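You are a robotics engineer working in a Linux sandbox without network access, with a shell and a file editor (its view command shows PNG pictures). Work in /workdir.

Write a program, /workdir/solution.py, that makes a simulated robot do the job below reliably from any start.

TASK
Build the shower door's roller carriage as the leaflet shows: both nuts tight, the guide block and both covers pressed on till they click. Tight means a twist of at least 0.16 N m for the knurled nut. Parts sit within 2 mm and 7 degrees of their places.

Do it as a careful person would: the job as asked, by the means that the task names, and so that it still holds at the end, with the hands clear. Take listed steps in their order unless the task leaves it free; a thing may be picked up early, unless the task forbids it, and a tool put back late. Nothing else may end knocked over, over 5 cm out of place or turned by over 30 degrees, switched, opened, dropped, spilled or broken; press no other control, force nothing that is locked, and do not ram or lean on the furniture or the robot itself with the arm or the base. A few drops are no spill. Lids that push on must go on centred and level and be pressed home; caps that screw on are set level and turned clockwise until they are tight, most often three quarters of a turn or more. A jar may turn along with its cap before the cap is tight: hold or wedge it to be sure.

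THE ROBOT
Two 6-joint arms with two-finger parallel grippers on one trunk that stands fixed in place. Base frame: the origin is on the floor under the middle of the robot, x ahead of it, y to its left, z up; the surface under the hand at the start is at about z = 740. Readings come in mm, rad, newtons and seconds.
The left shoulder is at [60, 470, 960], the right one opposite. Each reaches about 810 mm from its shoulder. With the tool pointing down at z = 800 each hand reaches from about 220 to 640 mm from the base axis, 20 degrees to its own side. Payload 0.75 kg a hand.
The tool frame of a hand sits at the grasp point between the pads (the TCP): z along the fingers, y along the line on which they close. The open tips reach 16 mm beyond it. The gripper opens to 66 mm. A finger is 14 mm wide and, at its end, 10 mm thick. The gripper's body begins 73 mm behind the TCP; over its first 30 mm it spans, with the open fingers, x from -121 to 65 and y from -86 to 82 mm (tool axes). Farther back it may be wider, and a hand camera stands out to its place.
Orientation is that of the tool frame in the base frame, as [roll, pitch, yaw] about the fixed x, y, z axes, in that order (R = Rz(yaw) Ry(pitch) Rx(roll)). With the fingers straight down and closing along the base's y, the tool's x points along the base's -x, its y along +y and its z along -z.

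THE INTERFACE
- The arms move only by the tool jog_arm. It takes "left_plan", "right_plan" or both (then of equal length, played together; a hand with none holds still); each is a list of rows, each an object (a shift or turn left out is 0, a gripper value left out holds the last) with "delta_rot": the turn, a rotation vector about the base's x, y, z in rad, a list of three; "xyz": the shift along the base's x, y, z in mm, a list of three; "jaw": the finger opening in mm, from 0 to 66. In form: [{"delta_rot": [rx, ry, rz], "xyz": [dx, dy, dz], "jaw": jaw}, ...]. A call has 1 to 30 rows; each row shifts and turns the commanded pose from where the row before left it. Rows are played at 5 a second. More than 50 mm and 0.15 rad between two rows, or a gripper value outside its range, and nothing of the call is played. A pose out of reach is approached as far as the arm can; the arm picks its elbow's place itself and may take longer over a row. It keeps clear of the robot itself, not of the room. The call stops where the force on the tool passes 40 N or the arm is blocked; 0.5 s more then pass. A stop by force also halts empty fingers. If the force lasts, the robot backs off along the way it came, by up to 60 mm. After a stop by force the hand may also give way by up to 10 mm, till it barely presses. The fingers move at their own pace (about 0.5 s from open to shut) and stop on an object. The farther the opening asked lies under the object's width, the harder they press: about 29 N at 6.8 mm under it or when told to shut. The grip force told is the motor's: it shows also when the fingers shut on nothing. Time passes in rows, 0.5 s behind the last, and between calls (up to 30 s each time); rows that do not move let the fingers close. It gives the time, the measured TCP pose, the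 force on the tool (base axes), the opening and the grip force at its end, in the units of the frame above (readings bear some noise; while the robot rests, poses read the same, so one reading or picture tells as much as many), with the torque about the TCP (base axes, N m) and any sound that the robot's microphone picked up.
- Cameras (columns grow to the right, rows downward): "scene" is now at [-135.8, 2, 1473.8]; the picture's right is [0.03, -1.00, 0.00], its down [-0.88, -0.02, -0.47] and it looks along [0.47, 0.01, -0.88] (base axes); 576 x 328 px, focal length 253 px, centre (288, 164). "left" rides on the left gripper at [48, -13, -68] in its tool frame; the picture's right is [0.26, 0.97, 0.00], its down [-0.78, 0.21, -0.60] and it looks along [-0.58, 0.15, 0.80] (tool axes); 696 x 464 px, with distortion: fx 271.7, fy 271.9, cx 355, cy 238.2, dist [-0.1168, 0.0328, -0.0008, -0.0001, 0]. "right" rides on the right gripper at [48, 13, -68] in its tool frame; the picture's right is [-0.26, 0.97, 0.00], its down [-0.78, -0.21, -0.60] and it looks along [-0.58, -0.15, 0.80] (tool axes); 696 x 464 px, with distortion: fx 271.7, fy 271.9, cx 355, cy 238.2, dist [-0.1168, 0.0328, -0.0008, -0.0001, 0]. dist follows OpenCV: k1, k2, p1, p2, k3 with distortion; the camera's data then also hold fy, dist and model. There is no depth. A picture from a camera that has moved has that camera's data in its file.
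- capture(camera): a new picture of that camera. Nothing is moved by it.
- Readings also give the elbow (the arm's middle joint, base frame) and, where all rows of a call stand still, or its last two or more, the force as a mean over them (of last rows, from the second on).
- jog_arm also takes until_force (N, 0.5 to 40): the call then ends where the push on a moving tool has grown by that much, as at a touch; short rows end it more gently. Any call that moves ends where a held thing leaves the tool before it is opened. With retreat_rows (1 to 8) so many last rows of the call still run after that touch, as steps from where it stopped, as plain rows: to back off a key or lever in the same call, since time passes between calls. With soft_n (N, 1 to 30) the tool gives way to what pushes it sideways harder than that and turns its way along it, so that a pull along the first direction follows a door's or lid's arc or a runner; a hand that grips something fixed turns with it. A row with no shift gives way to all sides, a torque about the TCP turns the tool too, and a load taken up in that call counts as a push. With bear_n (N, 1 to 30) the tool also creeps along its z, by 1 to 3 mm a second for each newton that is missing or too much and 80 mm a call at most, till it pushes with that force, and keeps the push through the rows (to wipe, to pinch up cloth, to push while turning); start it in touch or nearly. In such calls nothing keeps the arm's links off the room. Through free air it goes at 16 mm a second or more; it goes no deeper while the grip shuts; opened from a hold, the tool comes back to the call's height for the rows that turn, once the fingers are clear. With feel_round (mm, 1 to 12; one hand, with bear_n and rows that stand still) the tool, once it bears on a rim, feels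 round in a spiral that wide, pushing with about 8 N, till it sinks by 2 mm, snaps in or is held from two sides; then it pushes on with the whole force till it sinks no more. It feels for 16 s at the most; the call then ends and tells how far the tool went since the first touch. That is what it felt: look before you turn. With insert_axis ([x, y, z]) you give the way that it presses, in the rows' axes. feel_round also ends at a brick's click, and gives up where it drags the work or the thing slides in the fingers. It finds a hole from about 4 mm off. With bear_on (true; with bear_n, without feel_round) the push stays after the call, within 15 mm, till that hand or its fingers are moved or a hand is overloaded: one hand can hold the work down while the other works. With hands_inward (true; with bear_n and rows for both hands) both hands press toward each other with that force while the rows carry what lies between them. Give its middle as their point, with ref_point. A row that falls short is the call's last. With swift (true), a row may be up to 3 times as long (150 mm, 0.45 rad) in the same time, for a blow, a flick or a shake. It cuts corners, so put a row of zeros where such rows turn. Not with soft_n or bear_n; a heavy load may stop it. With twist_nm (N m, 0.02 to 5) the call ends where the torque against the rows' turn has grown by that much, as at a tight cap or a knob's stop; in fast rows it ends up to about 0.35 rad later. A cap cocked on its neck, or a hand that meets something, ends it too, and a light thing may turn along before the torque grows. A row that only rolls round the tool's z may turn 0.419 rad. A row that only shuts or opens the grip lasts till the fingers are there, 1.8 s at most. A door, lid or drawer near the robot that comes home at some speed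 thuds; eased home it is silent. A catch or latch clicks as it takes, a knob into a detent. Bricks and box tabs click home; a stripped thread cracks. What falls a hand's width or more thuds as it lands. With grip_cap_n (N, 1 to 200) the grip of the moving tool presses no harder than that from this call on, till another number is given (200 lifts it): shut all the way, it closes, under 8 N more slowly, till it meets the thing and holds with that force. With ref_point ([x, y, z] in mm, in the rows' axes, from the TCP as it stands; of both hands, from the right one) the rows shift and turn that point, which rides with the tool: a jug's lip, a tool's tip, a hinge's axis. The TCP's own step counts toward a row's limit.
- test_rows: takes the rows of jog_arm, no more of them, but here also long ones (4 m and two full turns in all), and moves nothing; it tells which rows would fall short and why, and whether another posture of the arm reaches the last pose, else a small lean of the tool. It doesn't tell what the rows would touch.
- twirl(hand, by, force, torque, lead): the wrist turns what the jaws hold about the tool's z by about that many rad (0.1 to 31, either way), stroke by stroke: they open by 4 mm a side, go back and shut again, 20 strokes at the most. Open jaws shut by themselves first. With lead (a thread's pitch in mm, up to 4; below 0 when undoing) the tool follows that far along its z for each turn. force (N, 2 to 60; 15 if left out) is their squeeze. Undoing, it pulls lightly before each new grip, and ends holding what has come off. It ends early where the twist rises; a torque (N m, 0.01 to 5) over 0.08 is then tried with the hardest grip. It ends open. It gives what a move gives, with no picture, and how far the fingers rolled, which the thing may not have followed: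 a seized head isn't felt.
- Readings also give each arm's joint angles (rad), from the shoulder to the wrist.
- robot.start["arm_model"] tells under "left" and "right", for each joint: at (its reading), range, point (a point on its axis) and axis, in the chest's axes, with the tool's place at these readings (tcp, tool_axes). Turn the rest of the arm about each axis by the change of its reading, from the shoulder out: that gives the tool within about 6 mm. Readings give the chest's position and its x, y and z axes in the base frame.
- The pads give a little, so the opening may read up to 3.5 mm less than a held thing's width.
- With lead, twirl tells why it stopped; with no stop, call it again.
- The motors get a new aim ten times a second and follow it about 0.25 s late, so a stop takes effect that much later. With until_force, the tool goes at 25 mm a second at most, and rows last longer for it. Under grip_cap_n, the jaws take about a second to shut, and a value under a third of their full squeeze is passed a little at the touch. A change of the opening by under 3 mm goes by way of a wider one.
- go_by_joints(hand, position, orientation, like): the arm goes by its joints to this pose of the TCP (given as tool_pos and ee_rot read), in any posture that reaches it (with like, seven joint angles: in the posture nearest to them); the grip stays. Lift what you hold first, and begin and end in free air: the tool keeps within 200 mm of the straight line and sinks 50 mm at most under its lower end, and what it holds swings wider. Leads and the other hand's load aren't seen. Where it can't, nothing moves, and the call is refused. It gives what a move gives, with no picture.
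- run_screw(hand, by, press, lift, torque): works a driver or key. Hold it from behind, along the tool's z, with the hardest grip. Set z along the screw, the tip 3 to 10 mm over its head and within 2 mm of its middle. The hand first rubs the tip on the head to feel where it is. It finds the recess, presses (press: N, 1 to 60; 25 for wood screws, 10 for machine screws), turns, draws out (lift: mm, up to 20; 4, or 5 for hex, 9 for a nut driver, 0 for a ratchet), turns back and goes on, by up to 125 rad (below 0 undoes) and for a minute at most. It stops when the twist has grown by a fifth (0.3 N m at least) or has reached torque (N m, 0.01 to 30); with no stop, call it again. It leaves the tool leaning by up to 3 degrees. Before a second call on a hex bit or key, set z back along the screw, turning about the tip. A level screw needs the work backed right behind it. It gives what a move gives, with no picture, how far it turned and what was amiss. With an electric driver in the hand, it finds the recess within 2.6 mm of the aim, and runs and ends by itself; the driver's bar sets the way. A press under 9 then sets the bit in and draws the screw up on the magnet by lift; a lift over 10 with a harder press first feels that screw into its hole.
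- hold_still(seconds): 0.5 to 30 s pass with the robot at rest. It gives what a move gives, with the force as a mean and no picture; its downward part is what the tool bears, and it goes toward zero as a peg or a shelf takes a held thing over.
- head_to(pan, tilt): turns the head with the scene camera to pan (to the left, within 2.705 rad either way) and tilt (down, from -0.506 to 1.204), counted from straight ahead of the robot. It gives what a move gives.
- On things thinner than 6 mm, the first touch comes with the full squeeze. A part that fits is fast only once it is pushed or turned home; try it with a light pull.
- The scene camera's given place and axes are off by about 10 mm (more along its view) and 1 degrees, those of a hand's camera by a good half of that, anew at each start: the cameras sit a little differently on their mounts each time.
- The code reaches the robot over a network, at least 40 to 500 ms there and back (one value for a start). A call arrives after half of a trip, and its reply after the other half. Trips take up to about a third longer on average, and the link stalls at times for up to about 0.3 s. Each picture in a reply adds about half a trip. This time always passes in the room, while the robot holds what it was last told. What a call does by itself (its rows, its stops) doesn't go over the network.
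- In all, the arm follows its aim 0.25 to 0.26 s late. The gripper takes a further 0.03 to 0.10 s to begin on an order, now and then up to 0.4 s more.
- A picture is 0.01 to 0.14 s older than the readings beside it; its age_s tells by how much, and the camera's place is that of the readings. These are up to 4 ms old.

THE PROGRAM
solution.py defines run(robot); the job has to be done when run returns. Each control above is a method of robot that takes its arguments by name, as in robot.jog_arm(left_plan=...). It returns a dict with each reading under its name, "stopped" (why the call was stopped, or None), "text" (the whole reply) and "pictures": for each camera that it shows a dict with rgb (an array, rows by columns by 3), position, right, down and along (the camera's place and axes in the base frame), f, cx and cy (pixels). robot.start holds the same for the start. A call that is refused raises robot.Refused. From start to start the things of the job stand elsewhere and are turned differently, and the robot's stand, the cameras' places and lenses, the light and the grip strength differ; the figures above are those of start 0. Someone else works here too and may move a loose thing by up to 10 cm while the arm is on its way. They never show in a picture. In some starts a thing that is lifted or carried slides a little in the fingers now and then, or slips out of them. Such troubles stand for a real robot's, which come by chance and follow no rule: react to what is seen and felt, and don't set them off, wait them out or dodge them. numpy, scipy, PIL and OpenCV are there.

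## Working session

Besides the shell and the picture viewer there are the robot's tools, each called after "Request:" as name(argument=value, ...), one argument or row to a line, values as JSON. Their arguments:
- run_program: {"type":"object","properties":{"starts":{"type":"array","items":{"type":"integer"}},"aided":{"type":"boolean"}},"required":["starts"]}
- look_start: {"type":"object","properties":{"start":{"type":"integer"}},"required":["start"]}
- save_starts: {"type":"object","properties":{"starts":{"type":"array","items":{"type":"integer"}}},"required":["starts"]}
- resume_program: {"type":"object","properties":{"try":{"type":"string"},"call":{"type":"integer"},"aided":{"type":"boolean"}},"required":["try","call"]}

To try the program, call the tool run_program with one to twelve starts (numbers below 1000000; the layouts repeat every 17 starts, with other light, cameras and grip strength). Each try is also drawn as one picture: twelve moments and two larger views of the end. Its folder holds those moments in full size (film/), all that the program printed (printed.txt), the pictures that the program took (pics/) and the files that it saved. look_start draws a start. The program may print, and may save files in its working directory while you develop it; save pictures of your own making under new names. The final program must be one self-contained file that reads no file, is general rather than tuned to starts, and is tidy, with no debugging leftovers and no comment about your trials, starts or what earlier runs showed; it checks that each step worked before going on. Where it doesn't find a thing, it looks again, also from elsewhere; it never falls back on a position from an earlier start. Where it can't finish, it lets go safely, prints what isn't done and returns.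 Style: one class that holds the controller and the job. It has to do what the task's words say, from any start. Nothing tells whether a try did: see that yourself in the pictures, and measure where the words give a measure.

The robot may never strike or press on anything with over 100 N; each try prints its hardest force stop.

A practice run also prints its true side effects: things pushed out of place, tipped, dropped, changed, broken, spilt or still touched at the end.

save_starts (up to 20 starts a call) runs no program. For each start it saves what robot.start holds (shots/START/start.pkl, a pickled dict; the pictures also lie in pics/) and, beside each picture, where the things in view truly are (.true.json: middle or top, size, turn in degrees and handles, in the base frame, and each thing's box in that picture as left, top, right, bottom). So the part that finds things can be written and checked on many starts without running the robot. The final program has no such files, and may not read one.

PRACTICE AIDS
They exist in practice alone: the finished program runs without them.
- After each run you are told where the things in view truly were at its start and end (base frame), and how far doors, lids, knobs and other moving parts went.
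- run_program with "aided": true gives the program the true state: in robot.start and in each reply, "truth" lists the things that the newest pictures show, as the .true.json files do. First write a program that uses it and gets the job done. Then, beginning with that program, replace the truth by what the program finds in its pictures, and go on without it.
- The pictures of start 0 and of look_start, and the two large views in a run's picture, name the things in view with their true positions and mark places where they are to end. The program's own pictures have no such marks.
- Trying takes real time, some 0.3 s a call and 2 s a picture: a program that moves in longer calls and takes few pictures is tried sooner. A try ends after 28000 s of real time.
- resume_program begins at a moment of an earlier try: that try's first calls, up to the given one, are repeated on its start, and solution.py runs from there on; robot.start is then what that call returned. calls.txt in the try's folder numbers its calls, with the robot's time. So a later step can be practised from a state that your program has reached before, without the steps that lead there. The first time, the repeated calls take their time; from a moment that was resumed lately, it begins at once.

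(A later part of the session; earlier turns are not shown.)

```bash
cd /workdir; ls; ls dev; ls runs/011_start10 | head -80; cat runs/011_start10/printed.txt | head -150
```

```text
dev
pics
runs
shots
solution.py
start0
ba.pkl
ba.py
base.py
dbg.py
dbgc.py
e1.py
e2.py
e3.py
finger.pkl
fitfinger.py
fitfinger2.py
fitplate.py
kfit.py
kin.py
mk.py
mkviews.py
off.py
p1_geom.py
p2_vision.py
p3_job.py
pnp.pkl
pnp.py
t1.py
t10.py
t11.py
t12.py
t13.py
t2.py
t3.py
t4.py
t5.py
t6.py
t7.py
t8.py
t9.py
views.pkl
vis.py
calls.txt
film
film.png
log.pkl
pics
printed.txt
solution.py
state_114.pkl
state_126.pkl
state_146.pkl
state_156.pkl
state_75.pkl
state_89.pkl
v107_held.jpg
v107_plate.jpg
v126_plate.jpg
v129_spot.jpg
v132_spot.jpg
v140_held.jpg
v140_plate.jpg
v156_plate.jpg
v159_spot.jpg
v164_spot.jpg
v174_held.jpg
v174_plate.jpg
v56_spot.jpg
v59_spot.jpg
v68_held.jpg
v68_plate.jpg
v89_plate.jpg
v91_spot.jpg
v97_spot.jpg
miss [0.82 1.37 2.13]
[53] PICK block right gap 12.9
[56] spot block True m0.92 s1.00 [ 0.05 -0.25 -0.52] z -0.5 in tool [ 2.86  2.44 63.55]
[57] settle True 0 [-0.09 -0.42 -2.32] -> [-0.09 -0.42 -2.32  0.02  0.24  0.3 ]
[59] spot block True m0.64 s1.00 [-0.06 -0.39 -0.19] z -0.7 in tool [ 4.35  0.23 27.43]
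[64] settle True 5 [ 1.08  1.13 -0.52] -> [ 0.25 -0.25  0.18  0.04  0.04 -0.14]
[66] picked True 21.1 28.3
[66] gap 7.2
[68] held block True [ 1.8  -0.1  29.92] [-0.95 -0.63  2.24 -0.28  1.01 -0.75] w 21.1
[68] plate ('m0.86 s0.96', array([-0.3 , -0.21,  0.25,  0.39,  0.48,  0.16]))
[75] settle False 6 [ 0.52  0.09 -2.26] -> [-0.38 -0.29  1.35  0.02 -0.    0.07]
[75] checkpoint block
[76] to 16 foot 18.8 [0.44 2.59] F [-4.4, -12.5, 3.7] w 21.1 true [-3.16  0.11] foot 22 tilt 1 yaw -94.0 plate [256.0, 27.0, 768.0] -93.0
[77] to 15 foot 18.3 [0.83 3.13] F [1.3, 7.1, 10.1] w 21.1 true [-3.16  0.11] foot 21 tilt 1 yaw -94.0 plate [256.0, 27.0, 768.0] -93.0
[78] to 6 foot 18.1 [1.52 4.47] F [-0.8, 2.2, 19.5] w 21.1 true [-5.15  0.01] foot 21 tilt 1 yaw -94.0 plate [256.0, 27.0, 768.0] -93.0
[79] push 4 foot 18.2 [1.47 4.64] F [2.1, 7.7, 20.4] w 21.1 true [-5.15  0.01] foot 21 tilt 1 yaw -94.0 plate [256.0, 27.0, 768.0] -93.0
[80] push 8 foot 18.1 [1.26 4.18] F [1.8, 3.8, 27.7] w 21.1 true [-4.16  0.06] foot 21 tilt 1 yaw -94.0 plate [256.0, 27.0, 768.0] -93.0
[81] right hand out of reach, approached as far as the arm can: row 1 (row 1: the arm would meet the robot's body; short by 14.0 mm and 0.035 rad)
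[81] push 12 foot 18.0 [1.13 4.18] F [1.1, 4.4, 27.6] w 21.1 true [-4.16  0.06] foot 21 tilt 1 yaw -94.0 plate [256.0, 27.0, 768.0] -93.0
[82] right hand out of reach, approached as far as the arm can: row 1 (row 1: the arm would meet the robot's body; short by 15.0 mm and 0.035 rad)
[82] push 16 foot 18.0 [1.03 4.08] F [1.5, 3.9, 28.3] w 21.1 true [-4.16  0.06] foot 21 tilt 1 yaw -94.0 plate [256.0, 27.0, 768.0] -93.0
[83] right hand out of reach, approached as far as the arm can: row 1 (row 1: the arm would meet the robot's body; short by 14.0 mm and 0.035 rad)
[83] push 20 foot 18.0 [0.93 4.08] F [1.2, 1.9, 27.4] w 21.1 true [-4.16  0.06] foot 21 tilt 1 yaw -94.0 plate [256.0, 27.0, 768.0] -93.0
[84] right hand out of reach, approached as far as the arm can: row 1 (row 1: the arm would meet the robot's body; short by 18.0 mm and 0.035 rad)
[84] push 25 foot 18.1 [0.63 4.08] F [1.4, 2.4, 27.8] w 21.1 true [-4.16  0.06] foot 21 tilt 1 yaw -94.0 plate [256.0, 27.0, 768.0] -93.0
[86] relaxed foot 55.5 [13.55 35.94] F [-0.7, -0.4, -6.6] w 21.1 true [-35.74  10.42] foot 58 tilt 6 yaw -94.0 plate [256.0, 27.0, 768.0] -93.0
[89] plate ('m0.67 s1.00', array([0.41, 0.85, 0.05, 0.2 , 0.31, 0.01]))
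[89] true [-34.02 -41.56] foot 0 tilt 90 yaw -30.0 plate [256.0, 27.0, 768.0] -93.0
[89] checkpoint after block
[89] PICK ring right gap 14.1
[91] spot ring True m0.70 s1.00 [-0.61 -0.35  1.05] z 1.0 in tool [ 41.18 -18.91 102.83]
[95] settle False 3 [ 9.89 30.32 51.31] -> [-13.08   9.4    6.99   3.18   4.62   0.87]
[97] spot ring True m0.78 s1.00 [-0.27 -0.1   2.08] z 3.1 in tool [ 28.61 -19.78  54.65]
[103] settle False 6 [ 2.12 28.05 39.57] -> [ 1.06 -4.68 -4.49  0.12 -0.02  0.15]
[105] picked True 18.6 27.6
[105] gap 6.8
[106] right hand out of reach, approached as far as the arm can: row 7 (row 7: joint 2 at its end (1 is at the shoulder); short by 19.0 mm and 0.0 rad)
[107] held ring True [-0.56  0.45 14.52] [-0.58 -3.76  1.12  0.08 -0.74  0.02] w 18.6
[107] plate ('m0.83 s0.41', array([ 0.04, -0.57, -0.22, -0.44,  0.32, -0.24]))
[108] right hand out of reach, approached as far as the arm can: row 2 (row 2: joint 2 at its end (1 is at the shoulder); short by 19.0 mm and 0.035 rad)
[114] settle False 6 [30.19 21.64 47.5 ] -> [-5.78 25.08 36.96  5.93  1.22 -1.47]
[114] checkpoint ring
[115] right hand out of reach, approached as far as the arm can: row 2 (row 2: joint 2 at its end (1 is at the shoulder); short by 12.0 mm and 0.035 rad)
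[115] to 50 foot 125.0 [-7.49 47.54] F [-2.6, -6.3, 2.0] w 18.5 true [-46.76  -7.18] foot 120 tilt 11 yaw 85.0 plate [256.0, 27.0, 768.0] -93.0
[116] right hand out of reach, approached as far as the arm can: row 2 (row 2: the arm is stretched; short by 33.0 mm and 0.07 rad)
[117] to 29 foot 128.9 [-8.4  49.24] F [-0.4, -4.5, 2.5] w 18.5 true [-48.7   -8.28] foot 124 tilt 11 yaw 85.0 plate [256.0, 27.0, 768.0] -93.0
[118] right hand out of reach, approached as far as the arm can: row 2 (row 2: joint 2 at its end (1 is at the shoulder); short by 41.0 mm and 0.07 rad)
[119] to 15 foot 91.6 [-10.93  38.44] F [7.4, 25.8, -2.0] w 18.5 true [-36.56 -10.65] foot 87 tilt 8 yaw 85.0 plate [256.0, 27.0, 768.0] -93.0
[120] right hand out of reach, approached as far as the arm can: row 2 (row 2: the arm is stretched; short by 40.0 mm and 0.07 rad)
[120] to 6 foot 129.2 [-7.53 49.58] F [-3.1, -7.5, -2.6] w 18.5 true [-47.71  -8.23] foot 125 tilt 12 yaw 85.0 plate [256.0, 27.0, 768.0] -93.0
[121] push 5 foot 102.9 [-13.31  36.09] F [-0.7, -4.4, -5.5] w 18.5 true [-34.46 -12.54] foot 98 tilt 9 yaw 85.0 plate [256.0, 27.0, 768.0] -93.0
[123] right hand out of reach, approached as far as the arm can: row 1 (row 1: the arm is stretched; short by 18.0 mm and 0.035 rad)
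[123] relaxed foot 151.5 [-12.55  49.78] F [-2.1, -6.1, 1.0] w 18.5 true [-48.5  -12.28] foot 147 tilt 13 yaw 84.0 plate [256.0, 27.0, 768.0] -93.0
[124] heard: thud
[125] right hand out of reach, approached as far as the arm can: row 2 (row 2: the arm is stretched; short by 25.0 mm and 0.035 rad)
[126] plate ('m0.51 s0.61', array([-0.25,  0.84,  0.81, -0.29,  0.43, -0.05]))
[126] true [-89.18 -19.42] foot 0 tilt 0 yaw 86.0 plate [256.0, 27.0, 768.0] -93.0
[126] checkpoint after ring
[126] PICK bearing left gap 31.4
[127] right hand out of reach, approached as far as the arm can: row 2 (row 2: the arm is stretched; short by 21.0 mm and 0.0 rad)
[129] spot bearing True m0.86 s1.00 [-0.08  0.37  0.93] z 0.9 in tool [-0.4   0.83 47.52]
[130] settle True 0 [ 0.55 -0.41 -1.7 ] -> [ 0.55 -0.41 -1.7  -0.18 -0.11  0.24]
[132] spot bearing True m0.81 s1.00 [-0.01  0.06 -0.04] z 0.9 in tool [ 4.03 -1.11 19.78]
[134] settle True 2 [1.84 0.03 0.82] -> [ 0.79 -0.09  0.1   0.18 -0.12  0.15]
[136] picked True 28.7 31.8
[136] gap 14.0
[137] right hand out of reach, approached as far as the arm can: row 2 (row 2: the arm is stretched; short by 44.0 mm and 0.035 rad)
[140] held bearing True [ 3.84  0.45 18.96] [ 0.74  0.7  -0.54 -0.1   1.36  0.05] w 28.7
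[140] plate ('m0.57 s0.45', array([ 0.25,  0.2 ,  0.41, -0.39,  0.29,  0.03]))
[146] settle True 5 [ 2.02 -0.53 -0.5 ] -> [-0.24  0.36  1.16  0.16  0.02 -0.25]
[146] checkpoint bearing
[147] to 50 foot 50.0 [ 0.16 -0.19] F [1.0, -0.9, 3.0] w 28.7 true [0.81 2.32] foot 48 tilt 2 yaw 156.0 plate [256.0, 27.0, 768.0] -93.0
[148] to 29 foot 33.0 [-0.16 -0.35] F [0.1, 0.3, 14.7] w 28.7 true [0.86 1.33] foot 31 tilt 1 yaw 156.0 plate [256.0, 27.0, 768.0] -93.0
[149] to 25 foot 23.5 [-0.51  0.54] F [-0.7, 5.4, 3.3] w 28.7 true [-0.14  1.27] foot 22 tilt 2 yaw 156.0 plate [256.0, 27.0, 768.0] -93.0
[150] to 16 foot 15.4 [-0.15  0.12] F [0.0, -0.5, 4.8] w 28.7 true [-0.14  1.27] foot 14 tilt 2 yaw 156.0 plate [256.0, 27.0, 768.0] -93.0
[151] push 5 foot 12.8 [-0.91  1.33] F [2.8, -5.4, 3.9] w 28.7 true [-1.14  1.22] foot 11 tilt 2 yaw 156.0 plate [256.0, 27.0, 768.0] -93.0
[153] relaxed foot 12.6 [-1.36  1.77] F [-2.6, 4.8, -2.5] w 28.7 true [-0.09  0.27] foot 11 tilt 2 yaw 156.0 plate [256.0, 28.0, 768.0] -93.0
[156] plate None
[156] true [-0.09  0.27] foot 10 tilt 0 yaw 156.0 plate [256.0, 28.0, 768.0] -93.0
[156] checkpoint after bearing
[156] PICK wheel left gap 71.0
[157] right hand out of reach, approached as far as the arm can: row 5 (row 5: the arm would meet the other arm; short by 22.0 mm and 0.052 rad)
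[159] spot wheel True m0.86 s1.00 [-0.02  0.71  0.51] z 0.5 in tool [ 1.63  1.97 57.85]
[162] settle True 2 [-0.98 -0.65 -3.13] -> [ 0.9   1.13 -0.65  0.13  0.11  0.23]
[164] spot wheel True m0.75 s0.90 [ 0.03  0.13 -0.38] z 0.1 in tool [ 2.33 -0.66 17.09]
[169] settle True 5 [ 0.02  0.51 -0.9 ] -> [ 0.05 -0.27  0.24 -0.04 -0.12  0.06]
[171] picked True 55.1 30.4
[171] gap 14.0
[172] right hand out of reach, approached as far as the arm can: row 6 (row 6: the arm is stretched; short by 19.0 mm and 0.035 rad)
[173] left hand out of reach, approached as far as the arm can: row 9 (row 9: the arm would meet the other arm; short by 12.0 mm and 0.035 rad)
[174] held wheel True [ 3.46  0.47 17.11] [ 0.12  0.4  -1.33  0.07  1.05 -0.03] w 55.1
[174] plate None
Traceback (most recent call last):
  File "solution.py", line 1200, in run
    main(b)
    ~~~~^^^
  File "solution.py", line 1249, in main
    b.follow(arm,[at(AXLE_TOP+10),at(top+4)],pace=12); b.settle(arm,at(top+4),.5,1.5); checkpoint(b,kind)
                  ~~^^^^^^^^^^^^^
  File "solution.py", line 1247, in <lambda>
    at=lambda z:b.carrying(arm,nudged(target,z*UP),put.yaw)
                               ~~~~~~^^^^^^^^^^^^^
  File "solution.py", line 144, in nudged
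    rotation = pose[:3, :3] if len(step) == 3 else turn(step[3:]) @ pose[:3, :3]
               ~~~~^^^^^^^^
TypeError: 'NoneType' object is not subscriptable
calls 174 cpu 4
```

```bash
cd /workdir/dev; wc -l p1_geom.py p2_vision.py p3_job.py; cat p1_geom.py
```

```text
  203 p1_geom.py
  361 p2_vision.py
  587 p3_job.py
 1151 total
"""Builds the shower door's roller carriage with two soft arms and their hand cameras.

Lengths are in mm and angles in rad. A pose is a 4 x 4 matrix. The arms are calibrated
against the plate and the parts, and every grasp and fit is measured anew from close by.
"""
from types import SimpleNamespace

import cv2
import numpy as np
from scipy.optimize import least_squares
from scipy.spatial.transform import Rotation

TABLE = 740.0
WORK_AREA = ((140.0, 720.0), (-520.0, 520.0))
# Where a hand looks at its half of the table: x, y and lean.
SURVEY = ((290.0, 320.0, -0.2), (385.0, 320.0, 0.0), (505.0, 320.0, 0.22),
          (505.0, 110.0, 0.22), (385.0, 100.0, 0.0), (290.0, 100.0, -0.2))
CRUISE = 830.0
LEANS = (0.0, 0.12, 0.24, 0.36, 0.48, 0.6, -0.24, -0.36, -0.48, -0.6, -0.72)
HANDS = ("left", "right")
UP = np.array([0.0, 0.0, 1.0])

# The arms, and the front, underside and top of the slab they stand on.
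SLAB_FRONT, SLAB_LOW, SLAB_TOP = 180.0, 770.0, 834.0
SHOULDER = {"left": np.array([60.0, 470.0, 960.0]), "right": np.array([60.0, -470.0, 960.0])}
UPPER_ARM = np.array([60.0, 0.0, 300.0])
FOREARM = 300.0
WRIST_TO_TCP = 199.8
REACH = 597.0
CAMERA_AT = np.array([47.5, 12.5, -68.0])
CAMERA_TURN = np.radians([14.85, 36.65])
STIFFNESS = np.array([75.0, 100.0, 150.0, 10.0, 12.0, 3.0])
# How far a joint's command leads the joint against friction, and on average against weight.
FRICTION = np.array([0.003, 0.022, 0.007, 0.0033, 0.007, 0.0043])
SAG = np.array([-0.001, -0.022, -0.005, 0.0, 0.001, -0.001])
JOINT_STEP = np.array([0.0006, 0.0012, 0.0015, 0.002, 0.002, 0.005])

# How far off the arm's model may be: joint zeros, the arm's stand, the camera's shift and turn.
MODEL_DOUBT = np.array([0.02, 0.02, 0.025, 0.05, 0.05, 0.05] + [3.0] * 3 + [0.4] * 3 + [0.004] * 3)

# A finger in the tool frame, with y counted from its pad.
OPEN = 66.0
TIP = 16.0
PAD_MIDDLE = 3.0
FINGER_EDGES = np.array([[14.17, 14.19, -12.0], [8.98, 0.3, 16.44], [-0.97, -0.07, 15.56],
                         [-23.33, 6.17, -45.0]])
FINGER_HULLS = (
    np.array([[9.7, -0.6, 17.0], [-1.6, -0.6, 16.3], [15.3, 14.8, -11.5], [18.0, 21.0, -25.0],
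              [-28.0, 6.0, -55.0], [-36.0, 9.0, -72.0], [20.0, 25.0, -60.0], [24.0, 3.0, -40.0]]),
    np.array([[17.0, 18.0, -21.0], [20.0, 30.0, -26.0], [22.0, 36.0, -34.0], [20.0, 42.0, -52.0],
              [-12.0, 52.0, -72.0], [-30.0, 9.0, -72.0], [22.0, 5.0, -32.0], [15.0, 5.0, -60.0]]))

FINGER_END = np.array([(x, y, z) for x in (-5.0, 10.0) for y, z in ((0.0, 16.0), (8.0, 16.0), (13.0, -5.0))])
BODY = np.array([(x, y, z) for x, wide, z in ((-28.0, 86.0, -73.0), (28.0, 86.0, -73.0), (55.0, 30.0, -58.0),
                                              (85.0, 30.0, -70.0), (120.0, 25.0, -90.0))
                 for y in np.linspace(-wide, wide, 7)])

# The parts: radius and height; how high above its foot the fingertips end; its foot's height
# once fitted; two rings (radii) on its top whose colours tell it from the others; and the
# circles (radius, height) and walls (radius, from, to) that show as edges.
PARTS = {
    "block": SimpleNamespace(
        radius=11.0, height=26.0, tips=12.0, seat=10.0, band=(1.0, 8.0), core=(0.0, 3.0),
        circles=[], walls=[]),
    "ring": SimpleNamespace(
        radius=9.6, height=10.0, tips=1.8, seat=10.0, band=(6.7, 8.6), core=(0.0, 4.0),
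        circles=[(9.7, 10.0), (5.5, 10.0), (9.7, 0.0)], walls=[(9.7, 0.0, 10.0)]),
    "bearing": SimpleNamespace(
        radius=14.5, height=14.0, tips=3.0, seat=20.0, band=(10.2, 11.2), core=(6.8, 8.0),
        circles=[(14.35, 14.0), (12.25, 14.0), (9.05, 14.0), (5.67, 14.0)], walls=[(14.5, 0.0, 14.0)]),
    "wheel": SimpleNamespace(
        radius=27.8, height=18.0, tips=2.0, seat=20.0, band=(14.0, 25.0), core=(0.0, 10.0),
        circles=[(27.8, 18.0), (12.0, 18.0)], walls=[]),
    "nut": SimpleNamespace(
        radius=13.5, height=14.0, tips=6.0, seat=34.0, band=(6.0, 12.0), core=(0.0, 2.5),
        circles=[(13.5, 14.0), (4.03, 14.0)], walls=[(13.5, 4.0, 14.0)]),
    "cover": SimpleNamespace(
        radius=17.5, height=21.0, tips=7.0, seat=38.5, band=(2.0, 14.0), core=(0.0, 3.0),
        circles=[(16.35, 20.0)], walls=[(17.5, 0.0, 19.0)]),
}
STEPS = ("block", "ring", "bearing", "wheel", "nut", "cover")

# The plate, in a frame under its middle with x along its length.
PLATE_HALF = (85.0, 29.0)
PLATE_TOP = 10.0
AXLES = ((-52.0, 0.0), (52.0, 0.0))
SHANK_TOP, AXLE_TOP = 34.0, 56.0
PEG, PEG_TOP = (0.0, -16.3), 22.0


# ---------------------------------------------------------------- poses and kinematics

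def extent(kind):
    """The radius of the circle round a part."""
    return PARTS[kind].radius * (np.sqrt(2) if kind == "block" else 1.0)


def pose_of(position=(0.0, 0.0, 0.0), rotation=None):
    pose = np.eye(4)
    pose[:3, 3] = position
    if rotation is not None:
        pose[:3, :3] = rotation
    return pose


def turn(vector):
    return Rotation.from_rotvec(vector).as_matrix()


def rot_y(angle):
    c, s = np.cos(angle), np.sin(angle)
    return np.array([[c, 0.0, s], [0.0, 1.0, 0.0], [-s, 0.0, c]])


def rot_z(angle):
    c, s = np.cos(angle), np.sin(angle)
    return np.array([[c, -s, 0.0], [s, c, 0.0], [0.0, 0.0, 1.0]])


def wrap(angle, period=2 * np.pi):
    return (angle + period / 2) % period - period / 2


def heading(vector):
    return np.arctan2(vector[1], vector[0])


def distance(pose, other):
    """How far two poses lie apart on the table."""
    return np.linalg.norm(pose[:2, 3] - other[:2, 3])


def level(pose, height=TABLE):
    """The pose set upright at this height."""
    return pose_of((*pose[:2, 3], height), rot_z(heading(pose[:, 0])))


def apply(pose, points):
    return np.asarray(points, float) @ pose[:3, :3].T + pose[:3, 3]


def nudged(pose, step):
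    """The pose shifted by step[:3] and turned about its own origin by step[3:], if given."""
    rotation = pose[:3, :3] if len(step) == 3 else turn(step[3:]) @ pose[:3, :3]
    return pose_of(pose[:3, 3] + step[:3], rotation)


def drawn_back(tool, height):
    """The tool's pose drawn back along its fingers until it is this much higher."""
    return nudged(tool, tool[:3, 2] * height / tool[2, 2])


def difference(pose, origin):
    """The step that nudges origin to pose."""
    rotation = Rotation.from_matrix(pose[:3, :3] @ origin[:3, :3].T)
    return np.r_[pose[:3, 3] - origin[:3, 3], rotation.as_rotvec()]


def pointing_down(yaw, lean=0.0):
    """Tool axes with the camera facing along yaw and the fingers leaning the same way."""
    return rot_z(yaw) @ rot_y(np.pi - lean)


def forward(hand, q):
    upper = rot_z(q[0]) @ rot_y(q[1])
    fore = upper @ rot_y(q[2])
    tool = fore @ rot_z(q[3]) @ rot_y(q[4]) @ rot_z(q[5])
    reach = upper @ UPPER_ARM + FOREARM * fore[:, 2] + WRIST_TO_TCP * tool[:, 2]
    return pose_of(SHOULDER[hand] + reach, tool)


def wrist_of(hand, pose):
    return pose[:3, 3] - WRIST_TO_TCP * pose[:3, 2] - SHOULDER[hand]


def inverse(hand, pose):
    wrist = wrist_of(hand, pose)
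    upper, kink = np.linalg.norm(UPPER_ARM), np.arctan2(UPPER_ARM[0], UPPER_ARM[2])
    cosine = (wrist @ wrist - upper ** 2 - FOREARM ** 2) / (2 * upper * FOREARM)
    bend = np.arccos(np.clip(cosine, -1.0, 1.0))
    lift = (np.arctan2(np.hypot(*wrist[:2]), wrist[2])
            - np.arctan2(FOREARM * np.sin(bend), upper + FOREARM * np.cos(bend)))
    rest = (rot_z(heading(wrist)) @ rot_y(lift + bend)).T @ pose[:3, :3]
    return np.array([heading(wrist), lift - kink, bend + kink, heading(rest[:, 2]),
                     np.arccos(rest[2, 2]), np.arctan2(rest[2, 1], -rest[2, 0])])


def jacobian(hand, q):
    here = forward(hand, q)
    return np.column_stack([difference(forward(hand, q + step), here) / 1e-5
                            for step in 1e-5 * np.eye(6)])


def drawn_mount(hand):
    """Where the hand's camera is meant to sit in the tool frame."""
    side = -1 if hand == "left" else 1
    axes = rot_z(np.pi / 2 + side * CAMERA_TURN[0]) @ turn((-CAMERA_TURN[1], 0.0, 0.0))
    return pose_of(CAMERA_AT * (1, side, 1), axes)


def camera_pose(picture):
    axes = np.column_stack([picture["right"], picture["down"], picture["along"]])
    return pose_of(picture["position"], Rotation.from_matrix(axes).as_matrix())
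```

```bash
cd /workdir/dev; cat p2_vision.py
```

```text
# ---------------------------------------------------------------- pictures

def project(view, points):
    local = (np.asarray(points) - view.pose[:3, 3]) @ view.pose[:3, :3]
    depth = np.maximum(local[..., 2], 1.0)
    x, y = local[..., 0] / depth, local[..., 1] / depth
    k1, k2, p1, p2, k3 = view.dist
    r = x * x + y * y
    gain = 1 + r * (k1 + r * (k2 + r * k3))
    bent = np.stack([x * gain + 2 * p1 * x * y + p2 * (r + 2 * x * x),
                     y * gain + p1 * (r + 2 * y * y) + 2 * p2 * x * y], -1)
    return np.clip(bent * view.focal + view.centre, -5000.0, 5000.0)


def sample(image, pixels):
    grid = np.asarray(pixels, np.float32)
    rows = grid.reshape(-1, grid.shape[-2], 2)
    values = cv2.remap(image, rows[..., 0], rows[..., 1], cv2.INTER_LINEAR)
    return values.reshape(grid.shape[:-1] + image.shape[2:])


def shows(view, points):
    """Which points lie in the picture and not behind the fingers or what they hold."""
    return sample(view.free, project(view, points)) > 0.99


def mask_out(view, corners):
    """Marks the convex body with these corners as hiding what lies behind it."""
    share = np.linspace(0.0, 1.0, 5)[:, None, None, None]
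    points = (corners[:, None] * share + corners[None] * (1 - share)).reshape(-1, 3)
    cv2.fillConvexPoly(view.free, cv2.convexHull(np.round(project(view, points)).astype(np.int32)), 0.0)


def finger_points(points, opening, side):
    return (points + (0.0, opening / 2, 0.0)) * (1, side, 1)


def hand_points(opening):
    """Points all over the fingers and the hand's body, in the tool frame."""
    share = np.linspace(0.0, 0.5, 4)[:, None, None, None]
    finger = np.vstack([(hull[:, None] * share + hull[None] * (1 - share)).reshape(-1, 3)
                        for hull in FINGER_HULLS + (FINGER_END,)])
    finger = np.unique(finger.round(), axis=0)
    return np.vstack([finger_points(finger, opening, -1), finger_points(finger, opening, 1), BODY])


def line(start, end, count, margin=0.12):
    """Points on a straight edge, each row a position and a tangent."""
    start, run = np.array(start, float), np.subtract(end, start)
    share = np.linspace(margin, 1 - margin, count)[:, None]
    return np.hstack([start + share * run, np.tile(run / np.linalg.norm(run), (count, 1))])


def circle(middle, radius, height, count=None):
    angle = np.linspace(0, 2 * np.pi, count or int(12 + 1.5 * radius), endpoint=False)
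    c, s = np.cos(angle), np.sin(angle)
    return np.column_stack([middle[0] + radius * c, middle[1] + radius * s, height + 0 * c,
                            -s, c, 0 * c])


def wall(middle, radius, low, high, eye):
    """The two outlines of an upright cylinder as seen from eye."""
    to_eye = eye[:2] - middle
    spread = np.arccos(min(1.0, radius / np.linalg.norm(to_eye)))
    feet = [middle + radius * rot_z(heading(to_eye) + side * spread)[:2, 0] for side in (-1, 1)]
    count = int(2 + (high - low) / 4)
    return np.vstack([line((*foot, low), (*foot, high), count) for foot in feet])


def rectangle(middle, half_x, half_y, height, spacing):
    corners = np.array([(-1, -1), (1, -1), (1, 1), (-1, 1), (-1, -1)]) * (half_x, half_y) + middle
    lengths = np.linalg.norm(np.diff(corners, axis=0), axis=1)
    return np.vstack([line((*a, height), (*b, height), int(2 + length / spacing), min(0.25, 2.5 / length))
                      for a, b, length in zip(corners, corners[1:], lengths)])


def square_walls(middle, half, low, high, eye):
    """The two outlines of an upright square post as seen from eye, and its near foot."""
    corners = np.array([(-1, -1), (1, -1), (1, 1), (-1, 1)]) * half + middle
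    bearing = wrap(heading((corners - eye[:2]).T) - heading(middle - eye[:2]))
    edges = [line((*corners[i], low), (*corners[i], high), int(2 + (high - low) / 4))
             for i in (bearing.argmin(), bearing.argmax())]
    edges += [line((*a, low), (*b, low), int(2 + half / 2)) for a, b in zip(corners, np.roll(corners, 1, 0))
              if (eye[:2] - (a + b) / 2) @ (a + b - 2 * middle) > 0]
    return np.vstack(edges)


def unhidden(edges, solids, eye):
    """Drops the edge points that upright cylinders (middle, radius, from, to) hide from eye."""
    ray = eye - edges[:, :3]
    keep = np.ones(len(edges), bool)
    for middle, radius, low, high in solids:
        first = np.maximum((low - edges[:, 2]) / ray[:, 2], 0.0)
        last = (high - 0.3 - edges[:, 2]) / ray[:, 2]
        off = edges[:, :2] - middle
        nearest = -(off * ray[:, :2]).sum(1) / ((ray[:, :2] ** 2).sum(1) + 1e-9)
        nearest = np.minimum(np.maximum(nearest, first), last)
        keep &= (last < first) | (np.linalg.norm(off + nearest[:, None] * ray[:, :2], axis=1) > radius - 0.3)
    return edges[keep]


def part_shape(kind, eye, middle=(0.0, 0.0), foot=0.0):
    """The edges and the solids of a part."""
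    part, middle = PARTS[kind], np.array(middle)
    top = foot + part.height
    if kind == "block":
        edges = [rectangle(middle, part.radius - 0.3, part.radius - 0.3, top - 0.3, 3.0),
                 square_walls(middle, part.radius - 0.3, foot + 0.3, top, eye)]
        return edges, [(middle, part.radius, foot, top - 0.5)]
    edges = [circle(middle, radius, foot + height) for radius, height in part.circles]
    edges += [wall(middle, radius, foot + low, foot + high, eye) for radius, low, high in part.walls]
    top = foot + part.circles[0][1]
    if kind == "wheel":
        return edges, [(middle, part.radius, foot, top - 4.0)]
    return edges, [(middle, part.radius, foot, top)]


def part_outline(kind):
    def outline(eye):
        edges, solids = part_shape(kind, eye)
        return unhidden(np.vstack(edges), solids, eye)
    return outline


def peg_outline(eye):
    return np.vstack([rectangle(np.array(PEG), 2.65, 2.65, PEG_TOP, 4.0),
                      square_walls(np.array(PEG), 3.87, PLATE_TOP, PEG_TOP - 2.0, eye)])


def plate_outline(fitted=(), peg=True):
    """The outline of the plate with the fitted parts, given as (kind, middle, foot)."""
    def outline(eye):
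        edges = [rectangle(np.zeros(2), PLATE_HALF[0] - 1.3, PLATE_HALF[1] - 1.3, PLATE_TOP, 6.0)]
        edges += [peg_outline(eye)] if peg else []
        solids = []
        for axle in np.array(AXLES):
            edges += [wall(axle, 4.75, PLATE_TOP, SHANK_TOP, eye), circle(axle, 4.75, PLATE_TOP),
                      circle(axle, 4.75, SHANK_TOP), wall(axle, 3.75, SHANK_TOP + 4.0, AXLE_TOP, eye),
                      circle(axle, 2.8, AXLE_TOP)]
            solids += [(axle, 4.75, PLATE_TOP, SHANK_TOP), (axle, 3.75, SHANK_TOP, AXLE_TOP)]
        for kind, middle, foot in fitted:
            more_edges, more_solids = part_shape(kind, eye, middle, foot)
            edges, solids = edges + more_edges, solids + more_solids
        return unhidden(np.vstack(edges), solids, eye)
    return outline


def finger_outline(opening):
    pieces = []
    for side in (-1, 1):
        corners = finger_points(FINGER_EDGES, opening, side)
        for start, end, count in zip(corners, corners[1:], (14, 8, 20)):
            pieces.append(line(start, end, count) * (1, 1, 1, -side, -side, -side))
    return np.vstack(pieces)


def edge_normals(view, points, tangents):
    pixels = project(view, points)
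    along = project(view, points + 0.05 * tangents) - pixels
    along /= np.linalg.norm(along, axis=1, keepdims=True) + 1e-12
    return pixels, along[:, ::-1] * (1, -1)


def find_edges(view, pixels, normals, span, rising=False):
    """Offset along each normal of the strongest edge within span pixels, and its strength."""
    steps = np.arange(-span - 0.5, span + 0.51, 0.5)
    across = pixels[:, None] + normals[:, None] * steps[:, None]
    along = normals[:, None, ::-1] * (-1, 1)
    profile = sum(sample(view.image, across + k * along) for k in (-1, 0, 1)) / 3
    slope, steps = profile[:, 2:] - profile[:, :-2], steps[1:-1]
    slope = slope.mean(-1) if rising else np.linalg.norm(slope, axis=-1)
    best = np.argmax(slope * (1 - 0.4 * (steps / span) ** 2), axis=1)
    inner = np.clip(best, 1, len(steps) - 2)
    a, b, c = (slope[np.arange(len(best)), inner + k] for k in (-1, 0, 1))
    offset = steps[inner] + 0.5 * np.clip(0.5 * (a - c) / np.minimum(a - 2 * b + c, -1e-6), -1, 1)
    return offset, np.where(best == inner, b, 0.0)


def fit_outline(view, outline, guess, doubt, spans=(4, 2.5, 1.5, 1.5), start=None, rising=False):
    """Fits a thing's pose to the edges in a picture, given a guess and its six standard errors.

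    Gives the pose, what the picture tells about it (information matrix), the share of the
    outline that is in view, and the share of that which lies on an edge.
    """
    pose = guess if start is None else start
    prior = np.diag(1 / np.square(doubt))
    for span in spans:
        edges = outline(apply(np.linalg.inv(pose), view.pose[:3, 3]))
        seen = shows(view, apply(pose, edges[:, :3]))
        if seen.sum() < 8:
            return SimpleNamespace(pose=pose, information=np.zeros((6, 6)), seen=0.0, match=0.0)
        local = edges[seen, :3]
        pixels, normals = edge_normals(view, apply(pose, local), edges[seen, 3:] @ pose[:3, :3].T)
        offset, strength = find_edges(view, pixels, normals, span, rising)
        found = pixels + normals * offset[:, None]
        trust = np.clip((strength - 4.0) / 8.0, 0.0, 1.0) / 0.4 ** 2
        for scale in (span / 2, span / 3, span / 4):
            points = apply(pose, local)
            pixels = project(view, points)
            miss = ((found - pixels) * normals).sum(1)
            slope = np.column_stack([((project(view, points + 0.01 * axis) - pixels) * normals).sum(1)
                                     for axis in np.eye(3)]) / 0.01
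            slope = np.hstack([slope, np.cross(points - pose[:3, 3], slope)])
            weighted = slope.T * trust / (1 + (miss / scale) ** 2)
            information = weighted @ slope
            pull = weighted @ miss - prior @ difference(pose, guess)
            pose = nudged(pose, np.linalg.solve(information + prior, pull))
    match = np.mean((np.abs(miss) < 0.9) & (strength > 8.0))
    return SimpleNamespace(pose=pose, information=information, seen=seen.mean(), match=match)


def shift_scores(view, edges, pose, shifts, rising=False):
    """For each shift of a thing, how strong the edges are that its outline then lies on."""
    points = apply(pose, edges[:, :3])
    _, normals = edge_normals(view, points, edges[:, 3:] @ pose[:3, :3].T)
    soft = cv2.GaussianBlur(np.sqrt(view.image), (0, 0), 1.5 if rising else 0.8)
    normals *= 3.0 if rising else 1.2
    scores = []
    for batch in np.array_split(shifts, 1 + len(shifts) // 4000):
        pixels = project(view, points + batch[:, None])
        step = sample(soft, pixels + normals) - sample(soft, pixels - normals)
        step = step.mean(-1) if rising else np.linalg.norm(step, axis=-1)
        free = sample(view.free, pixels) > 0.99
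        scores.append((np.clip(step, -3.0, 3.0) * free).sum(1) / (free.sum(1) + 0.2 * len(points)))
    return np.concatenate(scores)


def grid(*axes):
    return np.stack(np.meshgrid(*axes, indexing="ij"), -1)


def top_view(view, height, step, radius=330.0):
    """The table around the camera as seen from straight above: colours, what shows, places."""
    axes = [np.arange(max(low, min(at, high) - radius), min(high, max(at, low) + radius), step)
            for (low, high), at in zip(WORK_AREA, view.pose[:2, 3])]
    places = grid(*axes, [TABLE + height])[:, :, 0]
    pixels = project(view, places)
    near = np.linalg.norm(places[..., :2] - view.pose[:2, 3], axis=-1) < radius
    return sample(view.image, pixels), near & (sample(view.free, pixels) > 0.99), places


def warmth(colours):
    return np.log((colours[..., 0] + 6.0) / (colours[..., 2] + 6.0))


def wood_colour(view):
    """The typical colour of the table top in this picture."""
    colours = view.image[view.free > 0.99][::7]
    return np.median(colours[warmth(colours) >= np.percentile(warmth(colours), 50)], axis=0)


def find_plate(view):
    """Rough poses of the plate, up to half a turn: the best grey rectangles on the wood."""
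    step = 2.5
    colours, valid, places = top_view(view, PLATE_TOP, step)
    grey = np.clip((warmth(view.wood) - warmth(colours) - 0.1) / 0.2, 0.0, 1.0)
    lit = colours.mean(-1) > 0.35 * view.wood.mean()
    plate_like = ((grey * lit - 0.4) * valid).astype(np.float32)
    wood_like = ((0.4 - np.maximum(grey, ~lit)) * valid).astype(np.float32)
    spots = grid(*[np.arange(-46, 47) * step] * 2)
    yaws, scores = np.arange(0.0, np.pi, 0.1), []
    for yaw in yaws:
        outside = (np.abs(spots @ rot_z(yaw)[:2, :2]) - PLATE_HALF).max(-1)
        body, rim = outside < 0, (outside > 2) & (outside < 16)
        scores.append(sum(cv2.filter2D(image, -1, np.float32(area / area.sum()), borderType=cv2.BORDER_CONSTANT)
                          for image, area in ((plate_like, body), (wood_like, rim))))
    best = np.argmax(scores, axis=0)
    return [pose_of((*places[index][:2], TABLE), rot_z(yaws[best[index]]))
            for index in peaks(np.max(scores, axis=0), 0.3, 21)[:3]]


def roundness(colours, valid, radii):
    """For each radius, a map of how well a circle around each pixel lies on edges."""
    soft = cv2.GaussianBlur(colours, (0, 0), 0.7)
    gx, gy = cv2.Sobel(soft, -1, 0, 1) / 8, cv2.Sobel(soft, -1, 1, 0) / 8
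    weight = cv2.erode(np.float32(valid), np.ones((5, 5))) / ((gx * gx + gy * gy).sum(-1) + 6.0 ** 2)
    straight, diagonal = (gx * gx - gy * gy).sum(-1) * weight, 2 * (gx * gy).sum(-1) * weight
    maps = {}
    for radius in radii:
        x, y = np.moveaxis(grid(*[np.arange(-int(radius) - 4, int(radius) + 5)] * 2), -1, 0)
        out = np.hypot(x, y) + 1e-9
        band = np.exp(-0.5 * (out - radius) ** 2)
        band /= band.sum() * out ** 2
        maps[radius] = (cv2.filter2D(straight, -1, np.float32(band * (x * x - y * y)))
                        + cv2.filter2D(diagonal, -1, np.float32(band * 2 * x * y)))
    return maps


def peaks(score, least, apart):
    """Indices of the local maxima above least, best first."""
    highest = cv2.dilate(score, np.ones((apart, apart)))
    found = np.argwhere((score >= highest) & (score > least))
    return [tuple(i) for i in found[np.argsort(-score[tuple(found.T)])]]


def tint(view, pose, inner, outer, height):
    """Lightness, warmth and redness of a level ring on a thing, relative to the wood."""
    points = apply(pose, np.vstack([circle((0, 0), radius, height, 24)[:, :3]
                                    for radius in np.linspace(inner, outer, 3)]))
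    seen = shows(view, points)
    if seen.sum() < 10:
        return np.full(3, np.nan)
    r, g, b = np.log((sample(view.image, project(view, points[seen])) + 6.0) / (view.wood + 6.0)).T
    return np.median([(r + g + b) / 3, r - b, r - g], axis=1)


def looks_like(view, kind, pose):
    """Whether the colours on the top of a thing at this pose are those of this kind of part."""
    part = PARTS[kind]
    light, warm, red = tint(view, pose, *part.band, part.height)
    core_light, core_warm, core_red = tint(view, pose, *part.core, part.height)
    if kind == "nut":
        return (core_light < min(-0.4, light - 0.35) and core_warm > 0.1
                and not looks_like(view, "bearing", pose))
    return {"block": warm < -0.45 and red < -0.3,
            "ring": light < -0.15 and warm < 0.2 and red > -0.3,
            "bearing": red > core_red + 0.09 and core_light > -0.6,
            "wheel": light > 0.05 and warm < -0.15 and core_light < light - 0.25,
            "cover": max(warm, core_warm) < -0.12 and red > -0.3}[kind]


def on_wood(view, pose, radius):
    light, warm, red = tint(view, pose, radius + 10.0, radius + 20.0, 0.0)
    return -1.0 < light < 0.45 and abs(warm) < 0.25 and abs(red) < 0.15


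def fit_part(view, kind, guess, reach, sink=1.0):
    """Fits an upright part that stands up to reach from the guess."""
    outline = part_outline(kind)
    steps = np.arange(-reach, reach + 0.1, 0.8)
    shifts = grid(steps, steps, [0.0]).reshape(-1, 3)
    edges = outline(apply(np.linalg.inv(guess), view.pose[:3, 3]))
    guess = nudged(guess, shifts[shift_scores(view, edges, guess, shifts).argmax()])
    doubt = (3.0, 3.0, sink, 0.002, 0.002, 0.15 if kind == "block" else 0.002)
    return fit_outline(view, outline, guess, doubt, spans=(2.5, 2, 1.5, 1.5))


def find_parts(view):
    """The loose parts in a picture, best first, each as a fit with its kind."""
    level = 14.0
    colours, valid, places = top_view(view, level, 1.0)
    maps = roundness(colours, valid, {part.circles[0][0] for part in PARTS.values() if part.circles})
    relative = np.log((colours + 6.0) / (view.wood + 6.0))
    teal = np.float32(valid & (relative[..., 0] - relative[..., 1] < -0.3))
    eye, found = view.pose[:3, 3], []
    for kind, part in PARTS.items():
        score = maps[part.circles[0][0]] if part.circles else cv2.GaussianBlur(teal, (0, 0), 8.0)
        for index in peaks(score, 0.2, 21)[:8]:
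            top = eye + (places[index] - eye) * (eye[2] - TABLE - part.height) / (eye[2] - TABLE - level)
            yaws, reach = ([0.0], 3.2) if part.circles else (np.arange(6) * np.pi / 12, 12.0)
            fit = max((fit_part(view, kind, pose_of((*top[:2], TABLE), rot_z(yaw)), reach) for yaw in yaws),
                      key=lambda fit: fit.match)
            if (fit.seen > 0.7 and fit.match > 0.5 and looks_like(view, kind, fit.pose)
                    and on_wood(view, fit.pose, part.radius)):
                fit.kind = kind
                found.append(fit)
    found.sort(key=lambda fit: -fit.match - 0.02 * PARTS[fit.kind].radius)
    return [fit for i, fit in enumerate(found)
            if all(distance(fit.pose, better.pose) > 22.0 for better in found[:i])]
```

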